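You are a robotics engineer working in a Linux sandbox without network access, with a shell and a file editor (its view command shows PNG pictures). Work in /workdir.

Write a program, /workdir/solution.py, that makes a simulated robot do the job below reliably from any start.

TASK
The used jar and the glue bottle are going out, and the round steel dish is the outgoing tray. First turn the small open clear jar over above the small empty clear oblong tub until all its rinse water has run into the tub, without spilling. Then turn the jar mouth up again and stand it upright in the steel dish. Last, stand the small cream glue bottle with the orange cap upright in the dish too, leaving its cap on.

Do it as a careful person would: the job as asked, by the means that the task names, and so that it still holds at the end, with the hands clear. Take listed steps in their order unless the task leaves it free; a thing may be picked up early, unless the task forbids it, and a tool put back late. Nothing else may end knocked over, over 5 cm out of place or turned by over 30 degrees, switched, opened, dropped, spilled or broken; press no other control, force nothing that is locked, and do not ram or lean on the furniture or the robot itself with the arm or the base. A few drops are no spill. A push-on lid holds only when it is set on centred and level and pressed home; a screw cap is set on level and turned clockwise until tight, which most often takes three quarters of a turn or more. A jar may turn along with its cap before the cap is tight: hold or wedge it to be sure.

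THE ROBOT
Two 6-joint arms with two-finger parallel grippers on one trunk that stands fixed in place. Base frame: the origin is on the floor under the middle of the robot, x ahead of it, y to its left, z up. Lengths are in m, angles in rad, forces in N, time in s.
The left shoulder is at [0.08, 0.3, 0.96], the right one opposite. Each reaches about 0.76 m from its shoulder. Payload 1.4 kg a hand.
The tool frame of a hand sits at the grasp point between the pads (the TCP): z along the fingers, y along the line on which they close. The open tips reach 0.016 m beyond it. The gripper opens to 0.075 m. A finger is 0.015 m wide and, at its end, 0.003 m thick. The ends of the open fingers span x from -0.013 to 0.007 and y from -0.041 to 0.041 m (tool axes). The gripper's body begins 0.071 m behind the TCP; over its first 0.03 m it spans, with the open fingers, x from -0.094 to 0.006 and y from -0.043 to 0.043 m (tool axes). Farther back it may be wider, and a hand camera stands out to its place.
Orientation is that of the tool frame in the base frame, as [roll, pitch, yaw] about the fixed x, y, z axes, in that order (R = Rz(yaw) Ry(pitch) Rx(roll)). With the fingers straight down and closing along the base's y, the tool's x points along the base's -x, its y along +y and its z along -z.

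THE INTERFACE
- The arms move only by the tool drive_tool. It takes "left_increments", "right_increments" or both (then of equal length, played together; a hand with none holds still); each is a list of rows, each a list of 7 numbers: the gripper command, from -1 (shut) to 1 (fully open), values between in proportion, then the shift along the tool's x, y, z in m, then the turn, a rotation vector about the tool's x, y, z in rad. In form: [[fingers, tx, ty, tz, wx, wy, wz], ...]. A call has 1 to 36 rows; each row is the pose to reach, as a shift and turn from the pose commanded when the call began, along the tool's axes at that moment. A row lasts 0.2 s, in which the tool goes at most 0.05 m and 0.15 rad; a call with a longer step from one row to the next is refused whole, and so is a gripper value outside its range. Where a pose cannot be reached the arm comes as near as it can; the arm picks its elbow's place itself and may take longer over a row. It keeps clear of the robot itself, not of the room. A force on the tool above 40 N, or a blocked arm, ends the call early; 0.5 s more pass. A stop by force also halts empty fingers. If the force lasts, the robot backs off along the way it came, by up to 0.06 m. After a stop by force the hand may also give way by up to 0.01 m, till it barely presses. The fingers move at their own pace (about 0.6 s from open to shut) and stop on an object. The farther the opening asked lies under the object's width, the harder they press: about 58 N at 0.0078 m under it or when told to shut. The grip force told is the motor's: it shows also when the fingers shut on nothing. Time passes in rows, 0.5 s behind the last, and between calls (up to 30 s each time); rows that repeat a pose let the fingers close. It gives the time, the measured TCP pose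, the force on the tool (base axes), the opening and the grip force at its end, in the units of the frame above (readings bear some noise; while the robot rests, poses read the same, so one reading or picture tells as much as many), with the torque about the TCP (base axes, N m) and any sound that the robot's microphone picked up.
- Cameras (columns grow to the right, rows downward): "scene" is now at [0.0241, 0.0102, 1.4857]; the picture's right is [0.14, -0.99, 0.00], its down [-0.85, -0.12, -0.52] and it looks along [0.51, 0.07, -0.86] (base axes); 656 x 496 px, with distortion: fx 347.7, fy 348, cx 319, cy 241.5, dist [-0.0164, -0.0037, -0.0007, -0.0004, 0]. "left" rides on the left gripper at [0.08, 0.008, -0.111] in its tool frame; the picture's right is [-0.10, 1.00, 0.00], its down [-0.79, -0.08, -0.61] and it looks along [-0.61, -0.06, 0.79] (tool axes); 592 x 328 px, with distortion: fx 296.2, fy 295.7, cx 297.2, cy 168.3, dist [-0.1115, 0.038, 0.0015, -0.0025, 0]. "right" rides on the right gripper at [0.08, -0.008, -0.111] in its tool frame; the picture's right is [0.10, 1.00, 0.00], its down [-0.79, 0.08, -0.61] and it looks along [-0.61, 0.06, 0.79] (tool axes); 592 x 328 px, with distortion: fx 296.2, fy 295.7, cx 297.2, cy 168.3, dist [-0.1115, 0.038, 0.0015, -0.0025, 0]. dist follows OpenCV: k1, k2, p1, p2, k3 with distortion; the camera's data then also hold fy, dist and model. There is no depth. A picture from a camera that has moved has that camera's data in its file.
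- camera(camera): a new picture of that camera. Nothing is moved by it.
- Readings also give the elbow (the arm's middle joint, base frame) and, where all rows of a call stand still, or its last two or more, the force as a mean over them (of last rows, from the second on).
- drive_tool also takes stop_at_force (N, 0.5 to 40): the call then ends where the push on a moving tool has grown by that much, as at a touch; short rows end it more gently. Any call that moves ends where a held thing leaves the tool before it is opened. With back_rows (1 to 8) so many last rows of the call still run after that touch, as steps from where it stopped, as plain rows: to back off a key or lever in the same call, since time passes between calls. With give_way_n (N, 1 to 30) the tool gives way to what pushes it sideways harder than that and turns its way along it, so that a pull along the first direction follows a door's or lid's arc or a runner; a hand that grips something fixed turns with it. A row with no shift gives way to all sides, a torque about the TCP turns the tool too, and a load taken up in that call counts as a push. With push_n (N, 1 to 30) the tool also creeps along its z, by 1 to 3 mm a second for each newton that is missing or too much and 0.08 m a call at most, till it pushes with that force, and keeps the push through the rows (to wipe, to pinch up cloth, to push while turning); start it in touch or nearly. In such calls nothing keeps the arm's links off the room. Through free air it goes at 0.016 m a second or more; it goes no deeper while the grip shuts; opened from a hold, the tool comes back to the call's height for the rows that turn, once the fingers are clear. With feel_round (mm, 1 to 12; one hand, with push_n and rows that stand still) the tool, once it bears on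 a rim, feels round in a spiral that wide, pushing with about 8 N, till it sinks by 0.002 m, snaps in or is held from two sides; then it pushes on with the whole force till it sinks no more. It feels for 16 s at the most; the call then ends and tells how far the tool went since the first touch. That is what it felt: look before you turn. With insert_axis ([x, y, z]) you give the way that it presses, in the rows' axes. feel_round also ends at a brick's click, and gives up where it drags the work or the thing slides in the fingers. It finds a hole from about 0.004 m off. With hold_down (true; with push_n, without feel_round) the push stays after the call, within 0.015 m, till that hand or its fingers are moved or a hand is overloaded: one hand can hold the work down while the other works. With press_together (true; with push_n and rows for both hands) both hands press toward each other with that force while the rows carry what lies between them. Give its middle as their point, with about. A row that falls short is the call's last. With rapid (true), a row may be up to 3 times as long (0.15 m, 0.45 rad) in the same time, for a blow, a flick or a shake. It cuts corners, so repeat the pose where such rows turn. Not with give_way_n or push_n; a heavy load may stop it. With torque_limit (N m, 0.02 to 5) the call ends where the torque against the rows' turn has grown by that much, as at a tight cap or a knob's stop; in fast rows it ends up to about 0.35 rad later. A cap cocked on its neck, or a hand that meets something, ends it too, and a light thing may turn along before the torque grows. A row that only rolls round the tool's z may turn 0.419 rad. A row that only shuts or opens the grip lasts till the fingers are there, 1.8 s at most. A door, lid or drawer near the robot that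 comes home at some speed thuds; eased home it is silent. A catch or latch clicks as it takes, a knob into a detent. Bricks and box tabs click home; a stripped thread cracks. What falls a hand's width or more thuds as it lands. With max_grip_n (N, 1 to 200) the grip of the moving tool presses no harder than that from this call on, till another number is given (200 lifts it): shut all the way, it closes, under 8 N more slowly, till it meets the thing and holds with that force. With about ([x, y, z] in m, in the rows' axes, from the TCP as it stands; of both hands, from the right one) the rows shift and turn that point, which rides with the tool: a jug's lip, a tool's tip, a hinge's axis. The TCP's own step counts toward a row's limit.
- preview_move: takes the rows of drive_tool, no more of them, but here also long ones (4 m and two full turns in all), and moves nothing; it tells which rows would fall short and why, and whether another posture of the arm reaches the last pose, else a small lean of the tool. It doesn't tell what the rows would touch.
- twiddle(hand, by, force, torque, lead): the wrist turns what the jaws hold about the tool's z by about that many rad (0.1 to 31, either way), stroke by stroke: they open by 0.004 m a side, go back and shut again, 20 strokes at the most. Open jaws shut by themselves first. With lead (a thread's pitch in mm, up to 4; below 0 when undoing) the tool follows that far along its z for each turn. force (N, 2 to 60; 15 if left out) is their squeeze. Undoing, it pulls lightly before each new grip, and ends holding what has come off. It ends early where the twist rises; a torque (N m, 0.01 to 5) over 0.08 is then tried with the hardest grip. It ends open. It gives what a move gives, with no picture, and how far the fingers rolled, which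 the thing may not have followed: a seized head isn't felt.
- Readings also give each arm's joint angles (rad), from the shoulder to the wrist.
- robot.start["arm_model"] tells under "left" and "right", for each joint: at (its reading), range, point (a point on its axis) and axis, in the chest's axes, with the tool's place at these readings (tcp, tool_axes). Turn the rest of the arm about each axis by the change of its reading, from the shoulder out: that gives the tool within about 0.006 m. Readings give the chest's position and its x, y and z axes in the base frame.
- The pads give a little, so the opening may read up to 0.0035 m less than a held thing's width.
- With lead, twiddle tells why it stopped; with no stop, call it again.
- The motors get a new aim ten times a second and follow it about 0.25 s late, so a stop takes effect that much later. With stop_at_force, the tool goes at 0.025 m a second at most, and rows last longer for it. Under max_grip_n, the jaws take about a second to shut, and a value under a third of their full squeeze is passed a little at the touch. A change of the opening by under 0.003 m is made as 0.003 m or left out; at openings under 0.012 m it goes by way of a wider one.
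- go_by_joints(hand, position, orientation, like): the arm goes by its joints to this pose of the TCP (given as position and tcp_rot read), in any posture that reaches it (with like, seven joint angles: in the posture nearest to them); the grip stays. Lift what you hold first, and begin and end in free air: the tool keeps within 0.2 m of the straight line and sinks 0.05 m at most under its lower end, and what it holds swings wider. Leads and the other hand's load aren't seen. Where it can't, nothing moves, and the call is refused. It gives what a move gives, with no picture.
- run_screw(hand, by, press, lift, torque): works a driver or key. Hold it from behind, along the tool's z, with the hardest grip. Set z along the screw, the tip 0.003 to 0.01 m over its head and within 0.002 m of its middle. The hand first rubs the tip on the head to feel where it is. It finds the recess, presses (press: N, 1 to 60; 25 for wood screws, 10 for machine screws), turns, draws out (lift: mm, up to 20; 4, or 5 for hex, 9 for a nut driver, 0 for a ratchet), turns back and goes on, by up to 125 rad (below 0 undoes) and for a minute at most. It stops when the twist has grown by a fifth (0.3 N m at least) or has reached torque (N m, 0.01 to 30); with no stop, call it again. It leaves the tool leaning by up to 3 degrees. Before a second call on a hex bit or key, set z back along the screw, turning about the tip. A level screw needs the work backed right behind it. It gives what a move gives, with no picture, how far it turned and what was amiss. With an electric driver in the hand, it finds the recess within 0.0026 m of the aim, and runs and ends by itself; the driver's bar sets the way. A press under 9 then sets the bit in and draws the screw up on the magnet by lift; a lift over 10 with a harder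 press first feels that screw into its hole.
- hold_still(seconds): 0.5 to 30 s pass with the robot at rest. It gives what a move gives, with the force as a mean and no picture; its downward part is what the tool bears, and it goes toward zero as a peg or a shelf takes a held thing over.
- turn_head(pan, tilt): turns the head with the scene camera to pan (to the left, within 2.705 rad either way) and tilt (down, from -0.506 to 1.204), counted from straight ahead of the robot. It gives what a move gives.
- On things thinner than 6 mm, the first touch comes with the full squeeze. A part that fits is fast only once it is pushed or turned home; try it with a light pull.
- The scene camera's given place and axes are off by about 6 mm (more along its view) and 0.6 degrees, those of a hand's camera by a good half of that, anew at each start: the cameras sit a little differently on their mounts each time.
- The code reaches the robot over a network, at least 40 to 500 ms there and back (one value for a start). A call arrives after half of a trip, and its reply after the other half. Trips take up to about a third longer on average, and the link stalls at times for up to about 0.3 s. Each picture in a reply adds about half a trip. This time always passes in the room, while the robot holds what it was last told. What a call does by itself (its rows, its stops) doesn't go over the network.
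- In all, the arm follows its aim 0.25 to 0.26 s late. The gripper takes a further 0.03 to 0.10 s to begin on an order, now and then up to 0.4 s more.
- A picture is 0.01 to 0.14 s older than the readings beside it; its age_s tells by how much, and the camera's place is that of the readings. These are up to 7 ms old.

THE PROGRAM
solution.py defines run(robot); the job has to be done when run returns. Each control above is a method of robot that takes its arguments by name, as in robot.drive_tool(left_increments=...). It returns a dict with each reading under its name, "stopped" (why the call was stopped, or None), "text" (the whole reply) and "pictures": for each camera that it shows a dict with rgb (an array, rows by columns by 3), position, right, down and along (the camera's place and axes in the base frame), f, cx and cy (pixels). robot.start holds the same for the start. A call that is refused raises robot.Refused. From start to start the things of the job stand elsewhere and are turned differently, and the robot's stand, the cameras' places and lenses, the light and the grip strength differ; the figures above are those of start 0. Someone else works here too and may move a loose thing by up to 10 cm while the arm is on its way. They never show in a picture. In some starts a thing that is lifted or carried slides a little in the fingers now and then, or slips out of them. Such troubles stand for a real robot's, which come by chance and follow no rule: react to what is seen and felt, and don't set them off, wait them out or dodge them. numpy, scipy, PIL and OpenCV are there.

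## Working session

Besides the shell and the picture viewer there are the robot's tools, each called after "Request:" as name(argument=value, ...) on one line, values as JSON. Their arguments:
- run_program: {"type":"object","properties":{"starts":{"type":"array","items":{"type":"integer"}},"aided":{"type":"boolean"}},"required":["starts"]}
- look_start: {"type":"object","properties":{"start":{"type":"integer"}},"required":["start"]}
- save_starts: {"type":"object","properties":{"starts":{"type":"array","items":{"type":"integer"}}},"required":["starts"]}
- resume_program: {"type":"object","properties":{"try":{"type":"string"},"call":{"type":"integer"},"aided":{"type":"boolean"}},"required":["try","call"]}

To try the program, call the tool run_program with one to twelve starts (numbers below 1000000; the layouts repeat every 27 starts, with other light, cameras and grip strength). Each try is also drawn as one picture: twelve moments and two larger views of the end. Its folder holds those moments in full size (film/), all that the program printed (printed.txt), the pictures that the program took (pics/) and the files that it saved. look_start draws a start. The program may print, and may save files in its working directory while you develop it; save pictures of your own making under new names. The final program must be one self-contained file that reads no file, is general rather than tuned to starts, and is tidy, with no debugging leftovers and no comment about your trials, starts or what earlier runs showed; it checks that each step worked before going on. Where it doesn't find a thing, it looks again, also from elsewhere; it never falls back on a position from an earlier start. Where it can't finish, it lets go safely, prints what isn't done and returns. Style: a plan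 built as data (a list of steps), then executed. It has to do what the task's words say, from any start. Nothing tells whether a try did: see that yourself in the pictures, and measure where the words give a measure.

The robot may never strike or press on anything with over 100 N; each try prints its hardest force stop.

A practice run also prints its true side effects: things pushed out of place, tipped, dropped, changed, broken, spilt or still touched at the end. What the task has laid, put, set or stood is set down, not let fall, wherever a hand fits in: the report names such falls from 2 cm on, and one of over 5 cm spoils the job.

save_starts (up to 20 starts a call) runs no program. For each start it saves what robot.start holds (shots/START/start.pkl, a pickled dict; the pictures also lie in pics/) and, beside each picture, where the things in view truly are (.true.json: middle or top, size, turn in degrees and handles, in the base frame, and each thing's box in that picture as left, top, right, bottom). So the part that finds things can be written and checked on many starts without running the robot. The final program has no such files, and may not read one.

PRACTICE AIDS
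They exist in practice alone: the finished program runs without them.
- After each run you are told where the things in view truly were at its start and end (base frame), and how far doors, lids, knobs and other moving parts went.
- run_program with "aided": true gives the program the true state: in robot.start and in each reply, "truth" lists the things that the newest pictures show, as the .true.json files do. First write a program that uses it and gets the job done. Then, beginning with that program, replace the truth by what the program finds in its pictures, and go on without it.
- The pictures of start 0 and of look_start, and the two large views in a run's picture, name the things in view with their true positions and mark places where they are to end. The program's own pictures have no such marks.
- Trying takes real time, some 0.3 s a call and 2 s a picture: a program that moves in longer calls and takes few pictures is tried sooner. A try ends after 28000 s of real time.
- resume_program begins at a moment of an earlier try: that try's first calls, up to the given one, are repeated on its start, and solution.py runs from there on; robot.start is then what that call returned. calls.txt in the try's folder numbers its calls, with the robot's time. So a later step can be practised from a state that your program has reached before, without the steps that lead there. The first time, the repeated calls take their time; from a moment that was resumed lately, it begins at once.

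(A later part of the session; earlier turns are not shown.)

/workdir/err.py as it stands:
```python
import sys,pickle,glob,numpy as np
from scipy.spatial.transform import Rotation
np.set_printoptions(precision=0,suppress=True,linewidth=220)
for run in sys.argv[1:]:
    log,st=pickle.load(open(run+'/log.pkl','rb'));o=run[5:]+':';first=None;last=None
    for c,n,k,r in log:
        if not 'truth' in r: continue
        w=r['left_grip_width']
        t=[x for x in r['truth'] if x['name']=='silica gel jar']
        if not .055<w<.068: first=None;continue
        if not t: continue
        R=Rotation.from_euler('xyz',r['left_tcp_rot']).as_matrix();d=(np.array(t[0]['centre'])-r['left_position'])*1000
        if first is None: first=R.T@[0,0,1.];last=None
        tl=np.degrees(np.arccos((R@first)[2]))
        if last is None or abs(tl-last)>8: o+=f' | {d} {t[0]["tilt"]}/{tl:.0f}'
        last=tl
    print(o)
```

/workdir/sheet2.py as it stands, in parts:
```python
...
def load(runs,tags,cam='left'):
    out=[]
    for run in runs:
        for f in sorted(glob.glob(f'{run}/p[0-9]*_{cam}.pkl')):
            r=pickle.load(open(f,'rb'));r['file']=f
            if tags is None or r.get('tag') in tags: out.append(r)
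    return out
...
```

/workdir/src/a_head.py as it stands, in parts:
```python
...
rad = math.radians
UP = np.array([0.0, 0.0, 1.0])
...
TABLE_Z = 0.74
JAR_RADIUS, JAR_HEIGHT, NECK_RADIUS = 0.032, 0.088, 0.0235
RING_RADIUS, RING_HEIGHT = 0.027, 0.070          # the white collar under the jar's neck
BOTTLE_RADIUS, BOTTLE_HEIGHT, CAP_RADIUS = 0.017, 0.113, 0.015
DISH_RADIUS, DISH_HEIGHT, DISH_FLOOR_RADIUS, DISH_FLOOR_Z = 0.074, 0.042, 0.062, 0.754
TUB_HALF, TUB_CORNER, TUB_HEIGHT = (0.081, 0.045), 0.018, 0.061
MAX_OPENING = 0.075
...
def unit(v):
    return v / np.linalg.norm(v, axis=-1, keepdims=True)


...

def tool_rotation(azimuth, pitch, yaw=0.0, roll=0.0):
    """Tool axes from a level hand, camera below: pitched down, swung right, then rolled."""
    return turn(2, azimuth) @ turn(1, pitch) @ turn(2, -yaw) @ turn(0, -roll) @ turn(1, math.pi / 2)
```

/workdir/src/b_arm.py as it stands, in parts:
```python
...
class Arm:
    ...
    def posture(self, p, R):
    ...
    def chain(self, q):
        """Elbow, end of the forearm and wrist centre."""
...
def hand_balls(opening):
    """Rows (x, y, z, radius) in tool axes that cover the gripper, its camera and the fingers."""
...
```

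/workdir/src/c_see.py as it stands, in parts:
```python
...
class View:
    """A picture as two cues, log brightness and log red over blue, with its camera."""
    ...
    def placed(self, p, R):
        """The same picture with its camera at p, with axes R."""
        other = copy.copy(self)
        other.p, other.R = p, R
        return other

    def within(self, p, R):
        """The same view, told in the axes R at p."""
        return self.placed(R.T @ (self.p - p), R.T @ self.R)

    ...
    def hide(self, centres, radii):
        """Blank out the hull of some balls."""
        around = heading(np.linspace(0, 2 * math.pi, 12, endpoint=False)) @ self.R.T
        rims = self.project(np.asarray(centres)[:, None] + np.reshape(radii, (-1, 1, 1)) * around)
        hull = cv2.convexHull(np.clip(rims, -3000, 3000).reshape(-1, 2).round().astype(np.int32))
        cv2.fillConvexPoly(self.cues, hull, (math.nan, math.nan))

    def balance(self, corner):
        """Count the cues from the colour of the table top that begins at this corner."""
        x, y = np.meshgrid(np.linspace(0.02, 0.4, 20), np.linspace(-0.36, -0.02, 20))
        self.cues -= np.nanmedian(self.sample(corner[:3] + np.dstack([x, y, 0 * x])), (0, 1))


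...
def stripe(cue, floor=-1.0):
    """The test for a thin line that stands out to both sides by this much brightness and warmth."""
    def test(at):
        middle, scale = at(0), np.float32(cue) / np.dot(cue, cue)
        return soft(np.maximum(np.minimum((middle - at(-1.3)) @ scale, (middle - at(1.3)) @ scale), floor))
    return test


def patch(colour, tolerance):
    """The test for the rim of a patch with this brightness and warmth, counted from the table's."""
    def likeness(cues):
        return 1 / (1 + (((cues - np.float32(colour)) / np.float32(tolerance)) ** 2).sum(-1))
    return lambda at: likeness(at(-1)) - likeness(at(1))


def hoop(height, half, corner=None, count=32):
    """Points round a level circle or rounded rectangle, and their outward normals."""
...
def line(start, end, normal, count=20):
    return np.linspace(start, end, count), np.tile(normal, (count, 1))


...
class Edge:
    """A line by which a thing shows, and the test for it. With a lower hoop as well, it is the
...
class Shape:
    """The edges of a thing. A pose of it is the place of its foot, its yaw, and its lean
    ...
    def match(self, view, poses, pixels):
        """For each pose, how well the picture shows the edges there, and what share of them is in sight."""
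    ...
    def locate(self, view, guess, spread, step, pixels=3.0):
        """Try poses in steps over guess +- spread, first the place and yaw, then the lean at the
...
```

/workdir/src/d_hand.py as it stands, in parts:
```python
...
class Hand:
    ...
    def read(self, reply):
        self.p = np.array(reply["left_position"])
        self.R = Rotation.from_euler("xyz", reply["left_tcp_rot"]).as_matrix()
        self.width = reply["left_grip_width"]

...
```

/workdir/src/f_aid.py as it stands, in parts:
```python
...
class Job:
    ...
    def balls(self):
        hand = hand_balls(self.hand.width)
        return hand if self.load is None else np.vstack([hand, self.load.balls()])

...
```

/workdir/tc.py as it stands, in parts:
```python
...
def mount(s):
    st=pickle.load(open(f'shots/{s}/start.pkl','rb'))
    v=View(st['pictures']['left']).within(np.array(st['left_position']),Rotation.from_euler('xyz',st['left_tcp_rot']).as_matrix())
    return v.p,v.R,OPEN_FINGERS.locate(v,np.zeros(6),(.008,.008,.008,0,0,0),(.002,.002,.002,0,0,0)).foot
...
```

View /workdir/v/a.png

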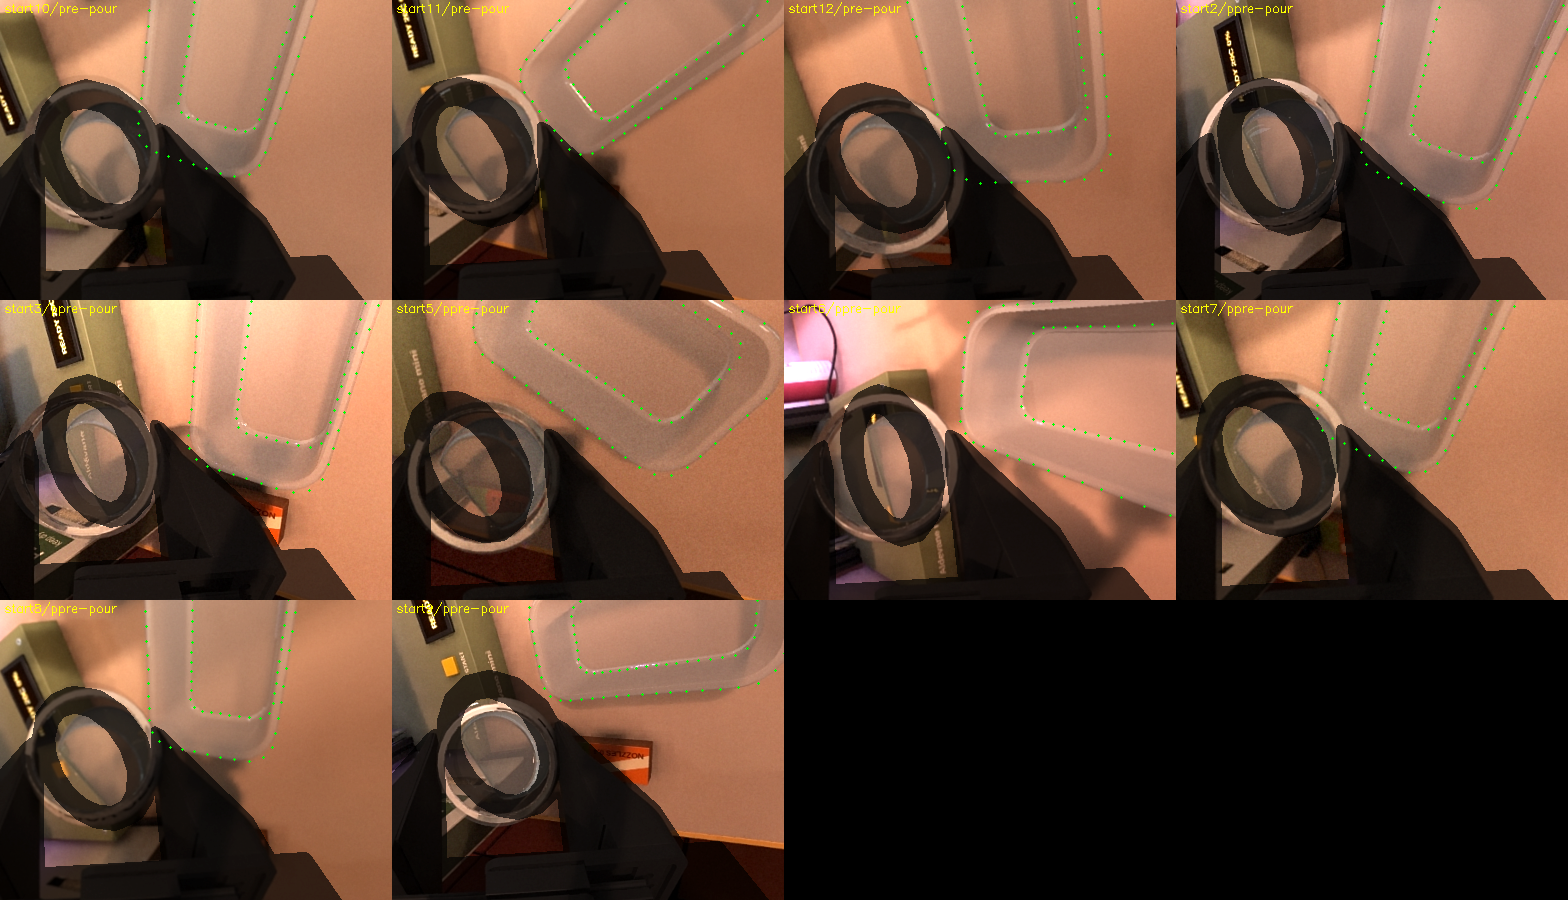

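```bash
cd /workdir && cat > src/c_shapes.py <<'E'
# ---------------------------------------------------------------------------- how the things look

TUB_RIM = hoop(TUB_HEIGHT - 0.002, TUB_HALF, TUB_CORNER, 48)
TUB_FOOT = hoop(0.002, (0.069, 0.034), 0.012, 48)
DISH_RIM = hoop(DISH_HEIGHT, DISH_RADIUS, count=48)
DISH_FLOOR = hoop(DISH_FLOOR_Z - TABLE_Z, DISH_FLOOR_RADIUS, count=48)
CAP_TOP, CAP_FOOT = hoop(BOTTLE_HEIGHT, CAP_RADIUS), hoop(0.091, CAP_RADIUS)
BOTTLE_WALL = hoop(0.08, BOTTLE_RADIUS), hoop(0.002, BOTTLE_RADIUS)
WATER_LINE = Edge(stripe((0, -0.06), floor=0), hoop(0.006, 0.0295))   # bluish, gone once the jar is empty
WATER = Shape([WATER_LINE], 0.17, RING_HEIGHT)

TABLE_CORNER = Shape([Edge(cooler, line((0.02, -0.007, 0), (0.5, -0.007, 0), (0, 1, 0))),
                      Edge(lighter, line((0.02, 0, 0), (0.5, 0, 0), (0, 1, 0))),
                      Edge(cooler, line((0.007, -0.02, 0), (0.007, -0.4, 0), (-1, 0, 0)), weight=2)], 0.55)
FROM_AFAR = {
    "dish": Shape([Edge(sharp, DISH_RIM), Edge(cooler, DISH_RIM), Edge(lighter, DISH_FLOOR),
                   Edge(patch((0, -0.38), (0.6, 0.12)), DISH_FLOOR)], 0.28),
    "jar": Shape([Edge(cooler, hoop(0.053, JAR_RADIUS), hoop(0.003, JAR_RADIUS), (0, 1, 1)),
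                  Edge(cooler, hoop(RING_HEIGHT, 0.028), hoop(0.06, 0.028), (1, 0, 0), 0.5),
                  Edge(stripe((0.12, -0.03)), hoop(RING_HEIGHT, 0.0252), weight=1.5)], 0.27),
    "bottle": Shape([Edge(patch((0.21, 0.18), (0.18, 0.09)), CAP_TOP, weight=2), Edge(lighter, CAP_TOP, weight=0.5),
                     Edge(warmer, CAP_TOP, CAP_FOOT, (1, 0.5, 1), 0.5),
                     Edge(patch((0, -0.08), (0.3, 0.06)), *BOTTLE_WALL, (0, 2, 0.5))], 0.21),
    "tub": Shape([Edge(cooler, TUB_RIM, TUB_FOOT), Edge(patch((0.1, -0.17), (0.3, 0.08)), TUB_RIM, TUB_FOOT)], 0.33),
}
CLOSE_UP = {
    "jar": Shape([Edge(sharp, hoop(RING_HEIGHT, NECK_RADIUS)), Edge(sharp, hoop(RING_HEIGHT, RING_RADIUS)),
                  WATER_LINE], 0.17, RING_HEIGHT),
    "bottle": Shape([Edge(sharp, CAP_TOP), Edge(warmer, CAP_TOP, CAP_FOOT),
                     Edge(sharp, *BOTTLE_WALL, (0, 2, 1))], 0.24, BOTTLE_HEIGHT),
    "dish": Shape([Edge(sharp, DISH_RIM), Edge(cooler, DISH_RIM, weight=0.5), Edge(sharp, DISH_FLOOR)],
                  0.17, DISH_HEIGHT),
    "tub": Shape([Edge(cooler, TUB_RIM, TUB_FOOT), Edge(sharp, TUB_RIM), Edge(sharp, TUB_FOOT, weight=0.5)],
                 0.19, TUB_HEIGHT),
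}

# A finger's outline for the hand camera, in tool axes, with y counted from its inner face.
FINGER_BACK = np.array([(0.007, 0.003, 0.011), (0.006, 0.0068, -0.007), (0.006, 0.023, -0.047)])
FINGER_FACE = np.array([(-0.0084, 0, 0.0135), (-0.0375, 0, -0.030)])
FINGER_ENDS = np.array([(0.007, 0, 0.015), (0.006, 0.024, -0.07), (-0.06, 0, -0.06), (-0.06, 0.024, -0.07)])
RACK = np.array([(0.007, y, z) for y in (-0.06, 0.06) for z in (-0.065, -0.1)])


def finger(points, side, opening):
    return (points + (0, opening / 2, 0)) * (1, side, 1)


OPEN_FINGERS = Shape([Edge(contrast, line(*finger(ends, side, MAX_OPENING), (0, side * way, 0), 12))
                      for ends, way in ((FINGER_BACK[:2], 1), (FINGER_BACK[1:], 1), (FINGER_FACE, -1))
                      for side in (-1, 1)], 0.5)


E
cat > src/c_eyes.py <<'E'
class Eyes:
    """Finds the things on the table, and measures them with the hand camera.
    A place is the middle of a thing's foot and its yaw."""

    def __init__(self, robot, hand):
        self.robot, self.hand = robot, hand
        self.mount = View(robot.start["pictures"]["left"]).within(hand.p, hand.R)
        fingers = OPEN_FINGERS.locate(self.mount, np.zeros(6), (0.008,) * 3 + (0,) * 3, (0.002,) * 3 + (0,) * 3)
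        self.lens = self.mount.p - (fingers.foot if fingers else 0)    # where the fingers show the camera to sit
        self.picture = self.mount   # the latest one of the hand camera, in tool axes
        self.twist = np.eye(3)      # turns the tool's axes as read into its true ones

    def from_hand(self, p, R):
        return self.picture.placed(p + R @ self.picture.p, R @ self.picture.R)

    def look(self, load):
        """Take a hand picture, see how the load sits in it, and blank out the fingers and the load."""
        view = View(self.robot.camera(camera="left")["pictures"]["left"])
        self.hand.R = view.R @ self.mount.R.T
        self.hand.p = view.p - self.hand.R @ self.mount.p
        self.picture = view.placed(self.lens, self.mount.R)
        if load:
            self.check_load(load)
        for side in (-1, 1):
            self.picture.hide(finger(np.vstack([FINGER_BACK, FINGER_FACE, FINGER_ENDS]), side, self.hand.width), 0.002)
        self.picture.hide(RACK, 0.002)
        if load and load.name == "jar":
            ring = load.foot + hoop(RING_HEIGHT, 0.0255, count=16)[0] @ load.axes().T
            for piece in zip(ring, np.roll(ring, 1, 0)):
                self.picture.hide(piece, 0.004)
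        elif load:
            self.picture.hide(load.foot + np.outer((0.008, 0.105), load.axis), BOTTLE_RADIUS + 0.003)

    def check_load(self, load):
        """Follow a slide in the fingers. Without its water line the jar shows only its ring;
        then its foot is taken to have moved along its axis alone."""
        view = self.picture.within(load.foot, load.axes())
        found = CLOSE_UP[load.name].locate(view, np.zeros(6), (0.009, 0.003, 0.024, 0, rad(3), rad(6)),
                                           (0.0015, 0.0015, 0.004, 0, rad(1.5), rad(1.5)))
        if found is None:
            return
        foot, axis = found.foot, found.R[:, 2]
        if load.name == "jar":
            load.wet = WATER.match(view, found.pose[None], 1.5)[0][0] > WATER.least
            if not load.wet:
                ring = foot + RING_HEIGHT * axis
                foot = UP * (ring[2] - RING_HEIGHT)
                axis = unit(ring - foot)
        load.foot, load.axis = load.foot + load.axes() @ foot, load.axes() @ axis

    def share_seen(self, name, place, points, R):
        """What share of a thing the hand camera would see from each of these tool points."""
        poses = np.tile(np.r_[place, 0, 0], (len(points), 1))
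        poses[:, :3] -= points
        return CLOSE_UP[name].match(self.from_hand(np.zeros(3), R), poses, 3)[1]

    def measure(self, name, place, reach, lean):
        """The place of a thing within reach of the given one, as the latest hand picture has it,
        or None. As the thing stands upright, the lean that it seems to have is the tool's twist."""
        shape, view = CLOSE_UP[name], self.from_hand(self.hand.p, self.twist @ self.hand.R)
        pace = 4.5 * np.linalg.norm(place[:3] + UP * shape.pivot - view.p) / view.focal[0]
        spin = rad(3) * (name == "tub")
        found = shape.locate(view, np.r_[place, 0, 0], (reach, reach, min(reach, 0.024), 2 * spin, lean, lean),
                             (pace, pace, min(3 * pace, reach / 2), spin, lean / 4, lean / 4))
        if found is None:
            return None
        level = uprighting(found.R[:, 2])
        self.twist = level @ self.twist
        return np.r_[self.hand.p + level @ (found.foot - self.hand.p), found.pose[3]]

    def from_head(self, load):
        """A head picture with the arm blanked out."""
        view = View(self.robot.camera(camera="scene")["pictures"]["scene"])
        arm, hand = self.hand.arm, self.hand
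        q = arm.posture(hand.p, hand.R)
        joints = [arm.base + UP * 0.06, *arm.chain(q), hand.p - 0.11 * hand.R[:, 2]]
        for link in zip(joints, joints[1:]):
            view.hide(link, 0.05)
        for ball in np.vstack([hand_balls(hand.width)] + ([load.balls()] if load else [])):
            view.hide([hand.p + hand.R @ ball[:3]], ball[3] + 0.015)
        return view

    def survey(self, view, places, names):
        """Bring the places of these things up to date. One whose place is hidden keeps it;
        one that has left its place is sought on the whole table, and forgotten if it is not found."""
        if "table" not in places:
            corner = TABLE_CORNER.locate(view, np.r_[0.31, 0.25, TABLE_Z, 0, 0, 0], (0.15, 0.15, 0, 0, 0, 0),
                                         (0.006, 0.006, 0, 0, 0, 0), 2.5)
            if corner is None:
                return
            places["table"] = np.r_[corner.foot + (0.004, -0.003, 0), 0]
        corner = places["table"][:3]
        view.balance(corner)
        view.hide(corner + [(0.34, -0.095, 0.01), (0.39, -0.095, 0.01)], 0.025)    # the orange nozzle pack
        for name, shape in FROM_AFAR.items():
            if name in names:
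                step = np.array((0.009, 0.009, 0, rad(11), 0, 0) if name == "tub" else (0.005, 0.005, 0, 0, 0, 0))
                found = None
                if name in places:
                    pose = np.r_[places[name], 0, 0]
                    if shape.match(view, pose[None], 2.5)[1][0] < 0.75:
                        continue
                    found = shape.locate(view, pose, step, step, 2.5)
                    del places[name]
                found = found or shape.locate(view, np.r_[corner + (0.22, -0.19, 0), 0, 0, 0],
                                              (0.22, 0.19, 0, rad(85) * (name == "tub"), 0, 0), step, 2.5)
                if found:
                    places[name] = found.pose[:4]
            if name in places and name != "tub":
                radius, height = {"dish": (0.066, 0.02), "jar": (0.028, 0.065), "bottle": (0.018, 0.1)}[name]
                view.hide(places[name][:3] + np.outer((0.015, height), UP), radius)


E
python3 - <<'E'
s=open('/workdir/src/a_head.py').read()
s=s.replace('''def tool_rotation(''','''def uprighting(axis):
    """The smallest rotation that stands this axis upright."""
    return Rotation.align_vectors([UP], [axis])[0].as_matrix()


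def tool_rotation(''')
open('/workdir/src/a_head.py','w').write(s)
E
python3 - <<'E'
import pickle,glob,numpy as np
np.set_printoptions(precision=1,suppress=True,linewidth=200)
E
grep -h "down\|lag" /workdir/runs/010_start{5,8,3}/notes.txt | head -70; python3 err.py runs/010_start{2,3,5,6,7,8,9,10,11,12}
```

```text
lag [ 0.004  -0.0042  0.002 ]
lag [ 0.0006 -0.0038  0.0126] [-0.2703 -1.743  -0.661 ]
lag [-0.0023 -0.     -0.0046] [-0.1972 -0.0236 -0.1706]
  down 0.0083 0.0057
  down 0.0066 0.0017
  down 0.0061 -0.0023
  down 0.006 -0.0063
  down 0.006 -0.0103
  down 0.0057 -0.0143
  down 0.0077 0.0026
  down 0.0024 -0.0014
  down 0.0019 -0.0054
lag [ 0.0028 -0.004  -0.0007]
lag [ 0.0008 -0.0046  0.013 ] [-0.4219 -1.6952 -0.4417]
lag [-0.0011 -0.001   0.005 ] [-0.6437 -1.062  -0.1702]
  down 0.0091 0.0047
  down 0.0058 0.0007
  down 0.0058 -0.0033
  down 0.0076 0.0091
  down 0.0045 0.0051
  down 0.0011 0.0011
  down -0.0012 -0.0029
  down -0.0014 -0.0069
lag [ 0.0045 -0.0039  0.0051]
lag [ 0.0033 -0.0042  0.0199] [-0.8447 -2.4642 -0.628 ]
lag [-0.0014 -0.0018  0.0072] [-0.4101 -1.1292 -0.1369]
  down 0.0073 0.0054
  down 0.0024 0.0014
  down -0.0005 -0.0026
  down -0.0024 -0.0066
  down -0.0026 -0.0106
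  down 0.0124 0.0071
  down 0.0073 0.0031
  down 0.0033 -0.0009
  down 0.0019 -0.0049
  down 0.0015 -0.0089
010_start2: | [ 1.  1. -3.] 0/0 | [ 2.  2. -8.] 50/50 | [  2.   3. -10.] 91/92 | [ 5.  1. -9.] 139/141 | [-0. -1. -9.] 51/51 | [ 2.  5. -4.] 18/20 | [ 1.  4. -4.] 1/1
010_start3: | [-2.  0. -3.] 0/nan | [-1.  5. -8.] 51/51 | [ 2.  5. -9.] 91/93 | [ 4.  2. -7.] 138/141 | [ -2.   1. -10.] 52/52 | [ 2. -4.  0.] 10/14 | [ 1. -3.  1.] 3/1
010_start5: | [ 7.  2. -1.] 2/0 | [  3.  13. -19.] 45/46 | [  8.  12. -22.] 87/91 | [ 19.   5. -28.] 135/142 | [  1.  11. -21.] 45/46 | [ 8. 15. -7.] 17/23 | [10. 18. -8.] 6/1
010_start6: | [ 0.  0. -1.] 0/0 | [ 2.  3. -7.] 56/57 | [ 3.  5. -8.] 91/92 | [ 4.  3. -5.] 140/141 | [ 1.  2. -8.] 58/58 | [ 3.  4. -5.] 1/1
010_start7: | [ 5. -1. -1.] 0/0 | [  4.   8. -11.] 45/46 | [  8.   7. -14.] 90/91 | [ 13.   1. -12.] 139/140 | [  4.   5. -13.] 46/46 | [ 6.  4. -2.] 1/1
010_start8: | [ 1.  1. -1.] 0/nan | [  2.  10. -16.] 46/45 | [  8.  10. -18.] 91/91 | [ 14.   3. -16.] 139/141 | [  0.   7. -17.] 46/45 | [ 3. 10. -7.] 2/1
010_start9: | [-0. -0. -2.] 0/0 | [-0. -0.  0.] 0/nan | [ 12.  10. -21.] 42/45 | [ 23.   3. -10.] 82/91 | [17. -6.  7.] 129/141 | [ 12.   8. -23.] 42/46 | [  4.   4. -28.] 8/1
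010_start10: | [-1.  1. -3.] 0/0 | [ 1.  4. -8.] 44/44 | [ 6.  3. -4.] 91/91 | [5. 0. 3.] 142/140 | [ 1.  1. -8.] 45/45
010_start11: | [ 2. -1. -1.] 0/0 | [ 1.  3. -2.] 45/46 | [ 1.  3. -6.] 90/90 | [ 3.  2. -2.] 142/142 | [ 0.  1. -4.] 45/46 | [ 0.  4. -9.] 14/14 | [ 2.  5. -8.] 2/1
010_start12: | [3. 1. 2.] 1/nan | [ -3.   8. -11.] 43/45 | [ -2.  10. -20.] 84/91 | [ 10.   5. -30.] 134/142 | [ -3.   6. -13.] 43/46 | [ 8. 10.  9.] 2/9/workdir/err.py:14: RuntimeWarning: invalid value encountered in arccos
  tl=np.degrees(np.arccos((R@first)[2]))
```

```bash
cd /workdir && cat build.sh && cat src/a_head.py src/b_arm.py
```

```text
#!/bin/bash
cd /workdir/src; out=../solution.py; : > $out
for f in "$@"; do cat $f.py >> $out; done
python3 -m py_compile $out && wc -l $out
"""Empty the rinse jar into the tub, then stand the jar and the glue bottle in the steel dish.

The left arm does the work. The head camera finds the things on the table, the hand camera
measures them again from close by before every grasp, pour and set-down, and each move is
checked against a model of the arm and of what stands on the table.
"""
import copy
import math
from dataclasses import dataclass

import cv2
import numpy as np
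from scipy.spatial.transform import Rotation

rad = math.radians
UP = np.array([0.0, 0.0, 1.0])

# Sizes of the things, in m.
TABLE_Z = 0.74
JAR_RADIUS, JAR_HEIGHT, NECK_RADIUS = 0.032, 0.088, 0.0235
RING_RADIUS, RING_HEIGHT = 0.027, 0.070          # the white collar under the jar's neck
BOTTLE_RADIUS, BOTTLE_HEIGHT, CAP_RADIUS = 0.017, 0.113, 0.015
DISH_RADIUS, DISH_HEIGHT, DISH_FLOOR_RADIUS, DISH_FLOOR_Z = 0.074, 0.042, 0.062, 0.754
TUB_HALF, TUB_CORNER, TUB_HEIGHT = (0.081, 0.045), 0.018, 0.061
MAX_OPENING = 0.075


class Trouble(Exception):
    """A step did not work."""


def unit(v):
    return v / np.linalg.norm(v, axis=-1, keepdims=True)


def heading(angle):
    """Level unit vector(s) with this azimuth."""
    return np.stack([np.cos(angle), np.sin(angle), np.zeros_like(angle, float)], -1)


def turn(axis, angle):
    """Rotation matrix (or a stack of them) about base axis 0, 1 or 2."""
    angle = np.asarray(angle, float)
    i, j = (axis + 1) % 3, (axis + 2) % 3
    R = np.zeros(angle.shape + (3, 3))
    R[..., axis, axis] = 1
    R[..., i, i] = R[..., j, j] = np.cos(angle)
    R[..., j, i], R[..., i, j] = np.sin(angle), -np.sin(angle)
    return R


def rotvec(R):
    return Rotation.from_matrix(R).as_rotvec()


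def uprighting(axis):
    """The smallest rotation that stands this axis upright."""
    return Rotation.align_vectors([UP], [axis])[0].as_matrix()


def tool_rotation(azimuth, pitch, yaw=0.0, roll=0.0):
    """Tool axes from a level hand, camera below: pitched down, swung right, then rolled."""
    return turn(2, azimuth) @ turn(1, pitch) @ turn(2, -yaw) @ turn(0, -roll) @ turn(1, math.pi / 2)


# ---------------------------------------------------------------------------- arm and room

class Arm:
    """Closed-form kinematics of the left arm. A posture is (azimuth, upper arm's elevation,
    forearm's elevation, wrist pitch, wrist yaw, roll); all methods take stacks."""

    def __init__(self, start):
        model = start["arm_model"]["left"]
        live = [i for i, (low, high) in enumerate(model["range"]) if low < high]
        at = np.array(model["at"])[live]
        points = np.array(model["point"])[live] + start["chest position"]
        tcp, axes = np.add(model["tcp"], start["chest position"]), np.array(model["tool_axes"]).T
        wrist = points[5] + axes[:, 2] * ((points[4] - points[5]) @ axes[:, 2])
        self.base, self.wrist_in_tool = points[0], axes.T @ (wrist - tcp)
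        azimuth = math.atan2(*(points[3] - self.base)[1::-1])
        plane = [(heading(azimuth) @ (p - self.base), p[2]) for p in (*points[1:4], wrist)]
        links = np.diff(plane, axis=0)
        self.shoulder, self.lengths = plane[0], np.linalg.norm(links, axis=1)
        rise = np.arctan2(links[:, 1], links[:, 0])
        now = self.joints(np.array([azimuth, rise[0], rise[1], -rise[2], math.pi / 2 - at[4], at[5]]))
        self.low, self.high = np.array(model["range"])[live].T - at + now
        self.low[2] = rad(12)   # keep the elbow off its straight position

    @staticmethod
    def joints(q):
        return np.stack([-q[..., 0], -q[..., 1], q[..., 1] - q[..., 2], q[..., 2] + q[..., 3],
                         -q[..., 4], q[..., 5]], -1)

    def slack(self, q):
        """Angle left to the nearest joint limit; below zero if the posture is out of reach."""
        joints = self.joints(q)
        return np.minimum(joints - self.low, self.high - joints).min(-1)

    def posture(self, p, R):
        wrist = p + R @ self.wrist_in_tool
        out = wrist - self.base
        azimuth = np.arctan2(out[..., 1], out[..., 0])
        z = (turn(2, -azimuth) @ R)[..., 2]
        pitch, yaw = np.arctan2(-z[..., 2], z[..., 0]), np.arcsin(np.clip(-z[..., 1], -1, 1))
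        rest = np.swapaxes(tool_rotation(azimuth, pitch, yaw), -1, -2) @ R
        upper, fore, hand = self.lengths
        ahead = np.hypot(out[..., 0], out[..., 1]) - hand * np.cos(pitch) - self.shoulder[0]
        above = wrist[..., 2] + hand * np.sin(pitch) - self.shoulder[1]
        bend = np.arccos(np.clip((ahead ** 2 + above ** 2 - upper ** 2 - fore ** 2) / (2 * upper * fore), -1, 1))
        rise = np.arctan2(above, ahead) + np.arctan2(fore * np.sin(bend), upper + fore * np.cos(bend))
        roll = -np.arctan2(rest[..., 1, 0], rest[..., 0, 0])
        return np.stack(np.broadcast_arrays(azimuth, rise, rise - bend, pitch, yaw, roll), -1)

    def chain(self, q):
        """Elbow, end of the forearm and wrist centre."""
        along = heading(q[..., 0])
        point = self.base * (1, 1, 0) + along * self.shoulder[0] + UP * self.shoulder[1]
        points = []
        for length, rise in zip(self.lengths, (q[..., 1:2], q[..., 2:3], -q[..., 3:4])):
            point = point + length * (along * np.cos(rise) + UP * np.sin(rise))
            points.append(point)
        return points

    def pose(self, q):
        R = tool_rotation(q[..., 0], q[..., 3], q[..., 4], q[..., 5])
        return self.chain(q)[2] - R @ self.wrist_in_tool, R

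    def balls(self, q, in_tool):
        """Centres and radii of balls that cover the forearm, the wrist and those given in tool axes."""
        elbow, end, wrist = self.chain(q)
        p, R = self.pose(q)
        back = (turn(2, q[..., 0]) @ turn(1, q[..., 3]))[..., 2]
        arm = [(elbow + end) / 2, (elbow + 3 * end) / 4, end, wrist + 0.03 * back, wrist + 0.065 * back]
        hand = p[..., None, :] + in_tool[:, :3] @ np.swapaxes(R, -1, -2)
        return np.concatenate([np.stack(arm, -2), hand], -2), np.r_[[0.042] * len(arm), in_tool[:, 3]]


def hand_balls(opening):
    """Rows (x, y, z, radius) in tool axes that cover the gripper, its camera and the fingers."""
    balls = [(-0.044, 0, z, 0.033) for z in (-0.115, -0.14, -0.166)]
    balls += [(x, y, -0.078, 0.014) for x in (-0.082, -0.044, -0.004) for y in (-0.031, 0, 0.031)]
    balls += [(0.08, 0.008, -0.111, 0.02), (0.05, 0.005, -0.113, 0.009), (0.02, 0.003, -0.115, 0.009)]
    finger = [(-0.009, 0.002, 0.012, 0.004), (0.004, 0.002, 0.012, 0.004),
              (-0.013, 0.005, -0.006, 0.005), (0.005, 0.005, -0.006, 0.005),
              (-0.024, 0.006, -0.024, 0.006), (0.005, 0.005, -0.024, 0.006), (0.003, 0.012, -0.026, 0.007),
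              (-0.038, 0.006, -0.038, 0.006), (-0.036, 0.016, -0.044, 0.007), (0.003, 0.021, -0.044, 0.008),
              (0.005, 0.006, -0.044, 0.007), (-0.058, 0.008, -0.050, 0.007), (-0.073, 0.008, -0.056, 0.007)]
    finger += [(x, y, -0.059, 0.008) for x in (-0.087, -0.055, -0.025, 0.004) for y in (0.008, 0.023)]
    balls += [(x, side * (opening / 2 + y), z, r) for x, y, z, r in finger for side in (-1, 1)]
    return np.array(balls)


@dataclass
class Block:
    """An upright prism with rounded corners; with a hole, a round wall."""
    centre: np.ndarray
    half: tuple
    top: float
    yaw: float = 0.0
    corner: float = 0.0
    bottom: float = 0.0
    hole: float = 0.0

    def distance(self, points):
        level = (points[..., :2] - self.centre[:2]) @ turn(2, self.yaw)[:2, :2]
        over = np.abs(level) - self.half + self.corner
        side = np.linalg.norm(np.maximum(over, 0), axis=-1) + np.minimum(over.max(-1), 0) - self.corner
        if self.hole:
            side = np.maximum(side, self.hole - np.linalg.norm(level, axis=-1))
        height = np.maximum(points[..., 2] - self.top, self.bottom - points[..., 2])
        return np.hypot(np.maximum(side, 0), np.maximum(height, 0)) + np.minimum(np.maximum(side, height), 0)


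def drum(centre, radius, top, **more):
    return Block(centre, (radius, radius), top, corner=radius, **more)


# What is fixed at this bench, as x range, y range and top, from the table's near left corner.
FIXTURES = {
    "table": ((0.0, 0.86), (-1.5, 0.0), TABLE_Z),
    "wall": ((-1.0, 2.0), (0.235, 1.0), 3.0),
    "nozzle pack": ((0.32, 0.41), (-0.122, -0.068), 0.76),
    "filament box": ((0.42, 0.70), (-0.13, -0.07), 0.96),
    "printer base": ((0.475, 0.80), (-0.375, -0.125), 0.80),
    "printer frame": ((0.55, 0.80), (-0.375, -0.11), 1.25),
    "tool box": ((0.02, 0.355), (-0.70, -0.382), 0.88),
    "mailer": ((0.07, 0.29), (-0.55, -0.415), 1.05),
}
CHEST = Block(np.zeros(2), (0.16, 0.46), 0.905, bottom=0.85)


def obstacles(places, without=()):
    """Blocks for the bench and for every thing whose place (x, y, foot height, yaw) is known."""
    corner = places["table"]
    blocks = [CHEST]
    for xs, ys, top in FIXTURES.values():
        middle = corner[:3] + turn(2, corner[3]) @ (np.mean(xs), np.mean(ys), 0)
        blocks.append(Block(middle, (np.ptp(xs) / 2, np.ptp(ys) / 2), top, corner[3]))
    for name, place in places.items():
        if name in without:
            continue
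        if name == "jar":
            blocks += [drum(place, JAR_RADIUS, place[2] + 0.06), drum(place, RING_RADIUS, place[2] + JAR_HEIGHT)]
        elif name == "bottle":
            blocks.append(drum(place, BOTTLE_RADIUS, place[2] + BOTTLE_HEIGHT))
        elif name == "dish":
            blocks.append(drum(place, DISH_RADIUS, TABLE_Z + DISH_HEIGHT, hole=DISH_RADIUS - 0.006))
        elif name == "tub":
            blocks.append(Block(place, TUB_HALF, TABLE_Z + TUB_HEIGHT, place[3], TUB_CORNER))
    return blocks


def clearance(arm, q, in_tool, blocks):
    """Smallest gap between the arm in posture(s) q and the blocks."""
    centres, radii = arm.balls(q, in_tool)
    return np.min([(block.distance(centres) - radii).min(-1) for block in blocks], axis=0)
```

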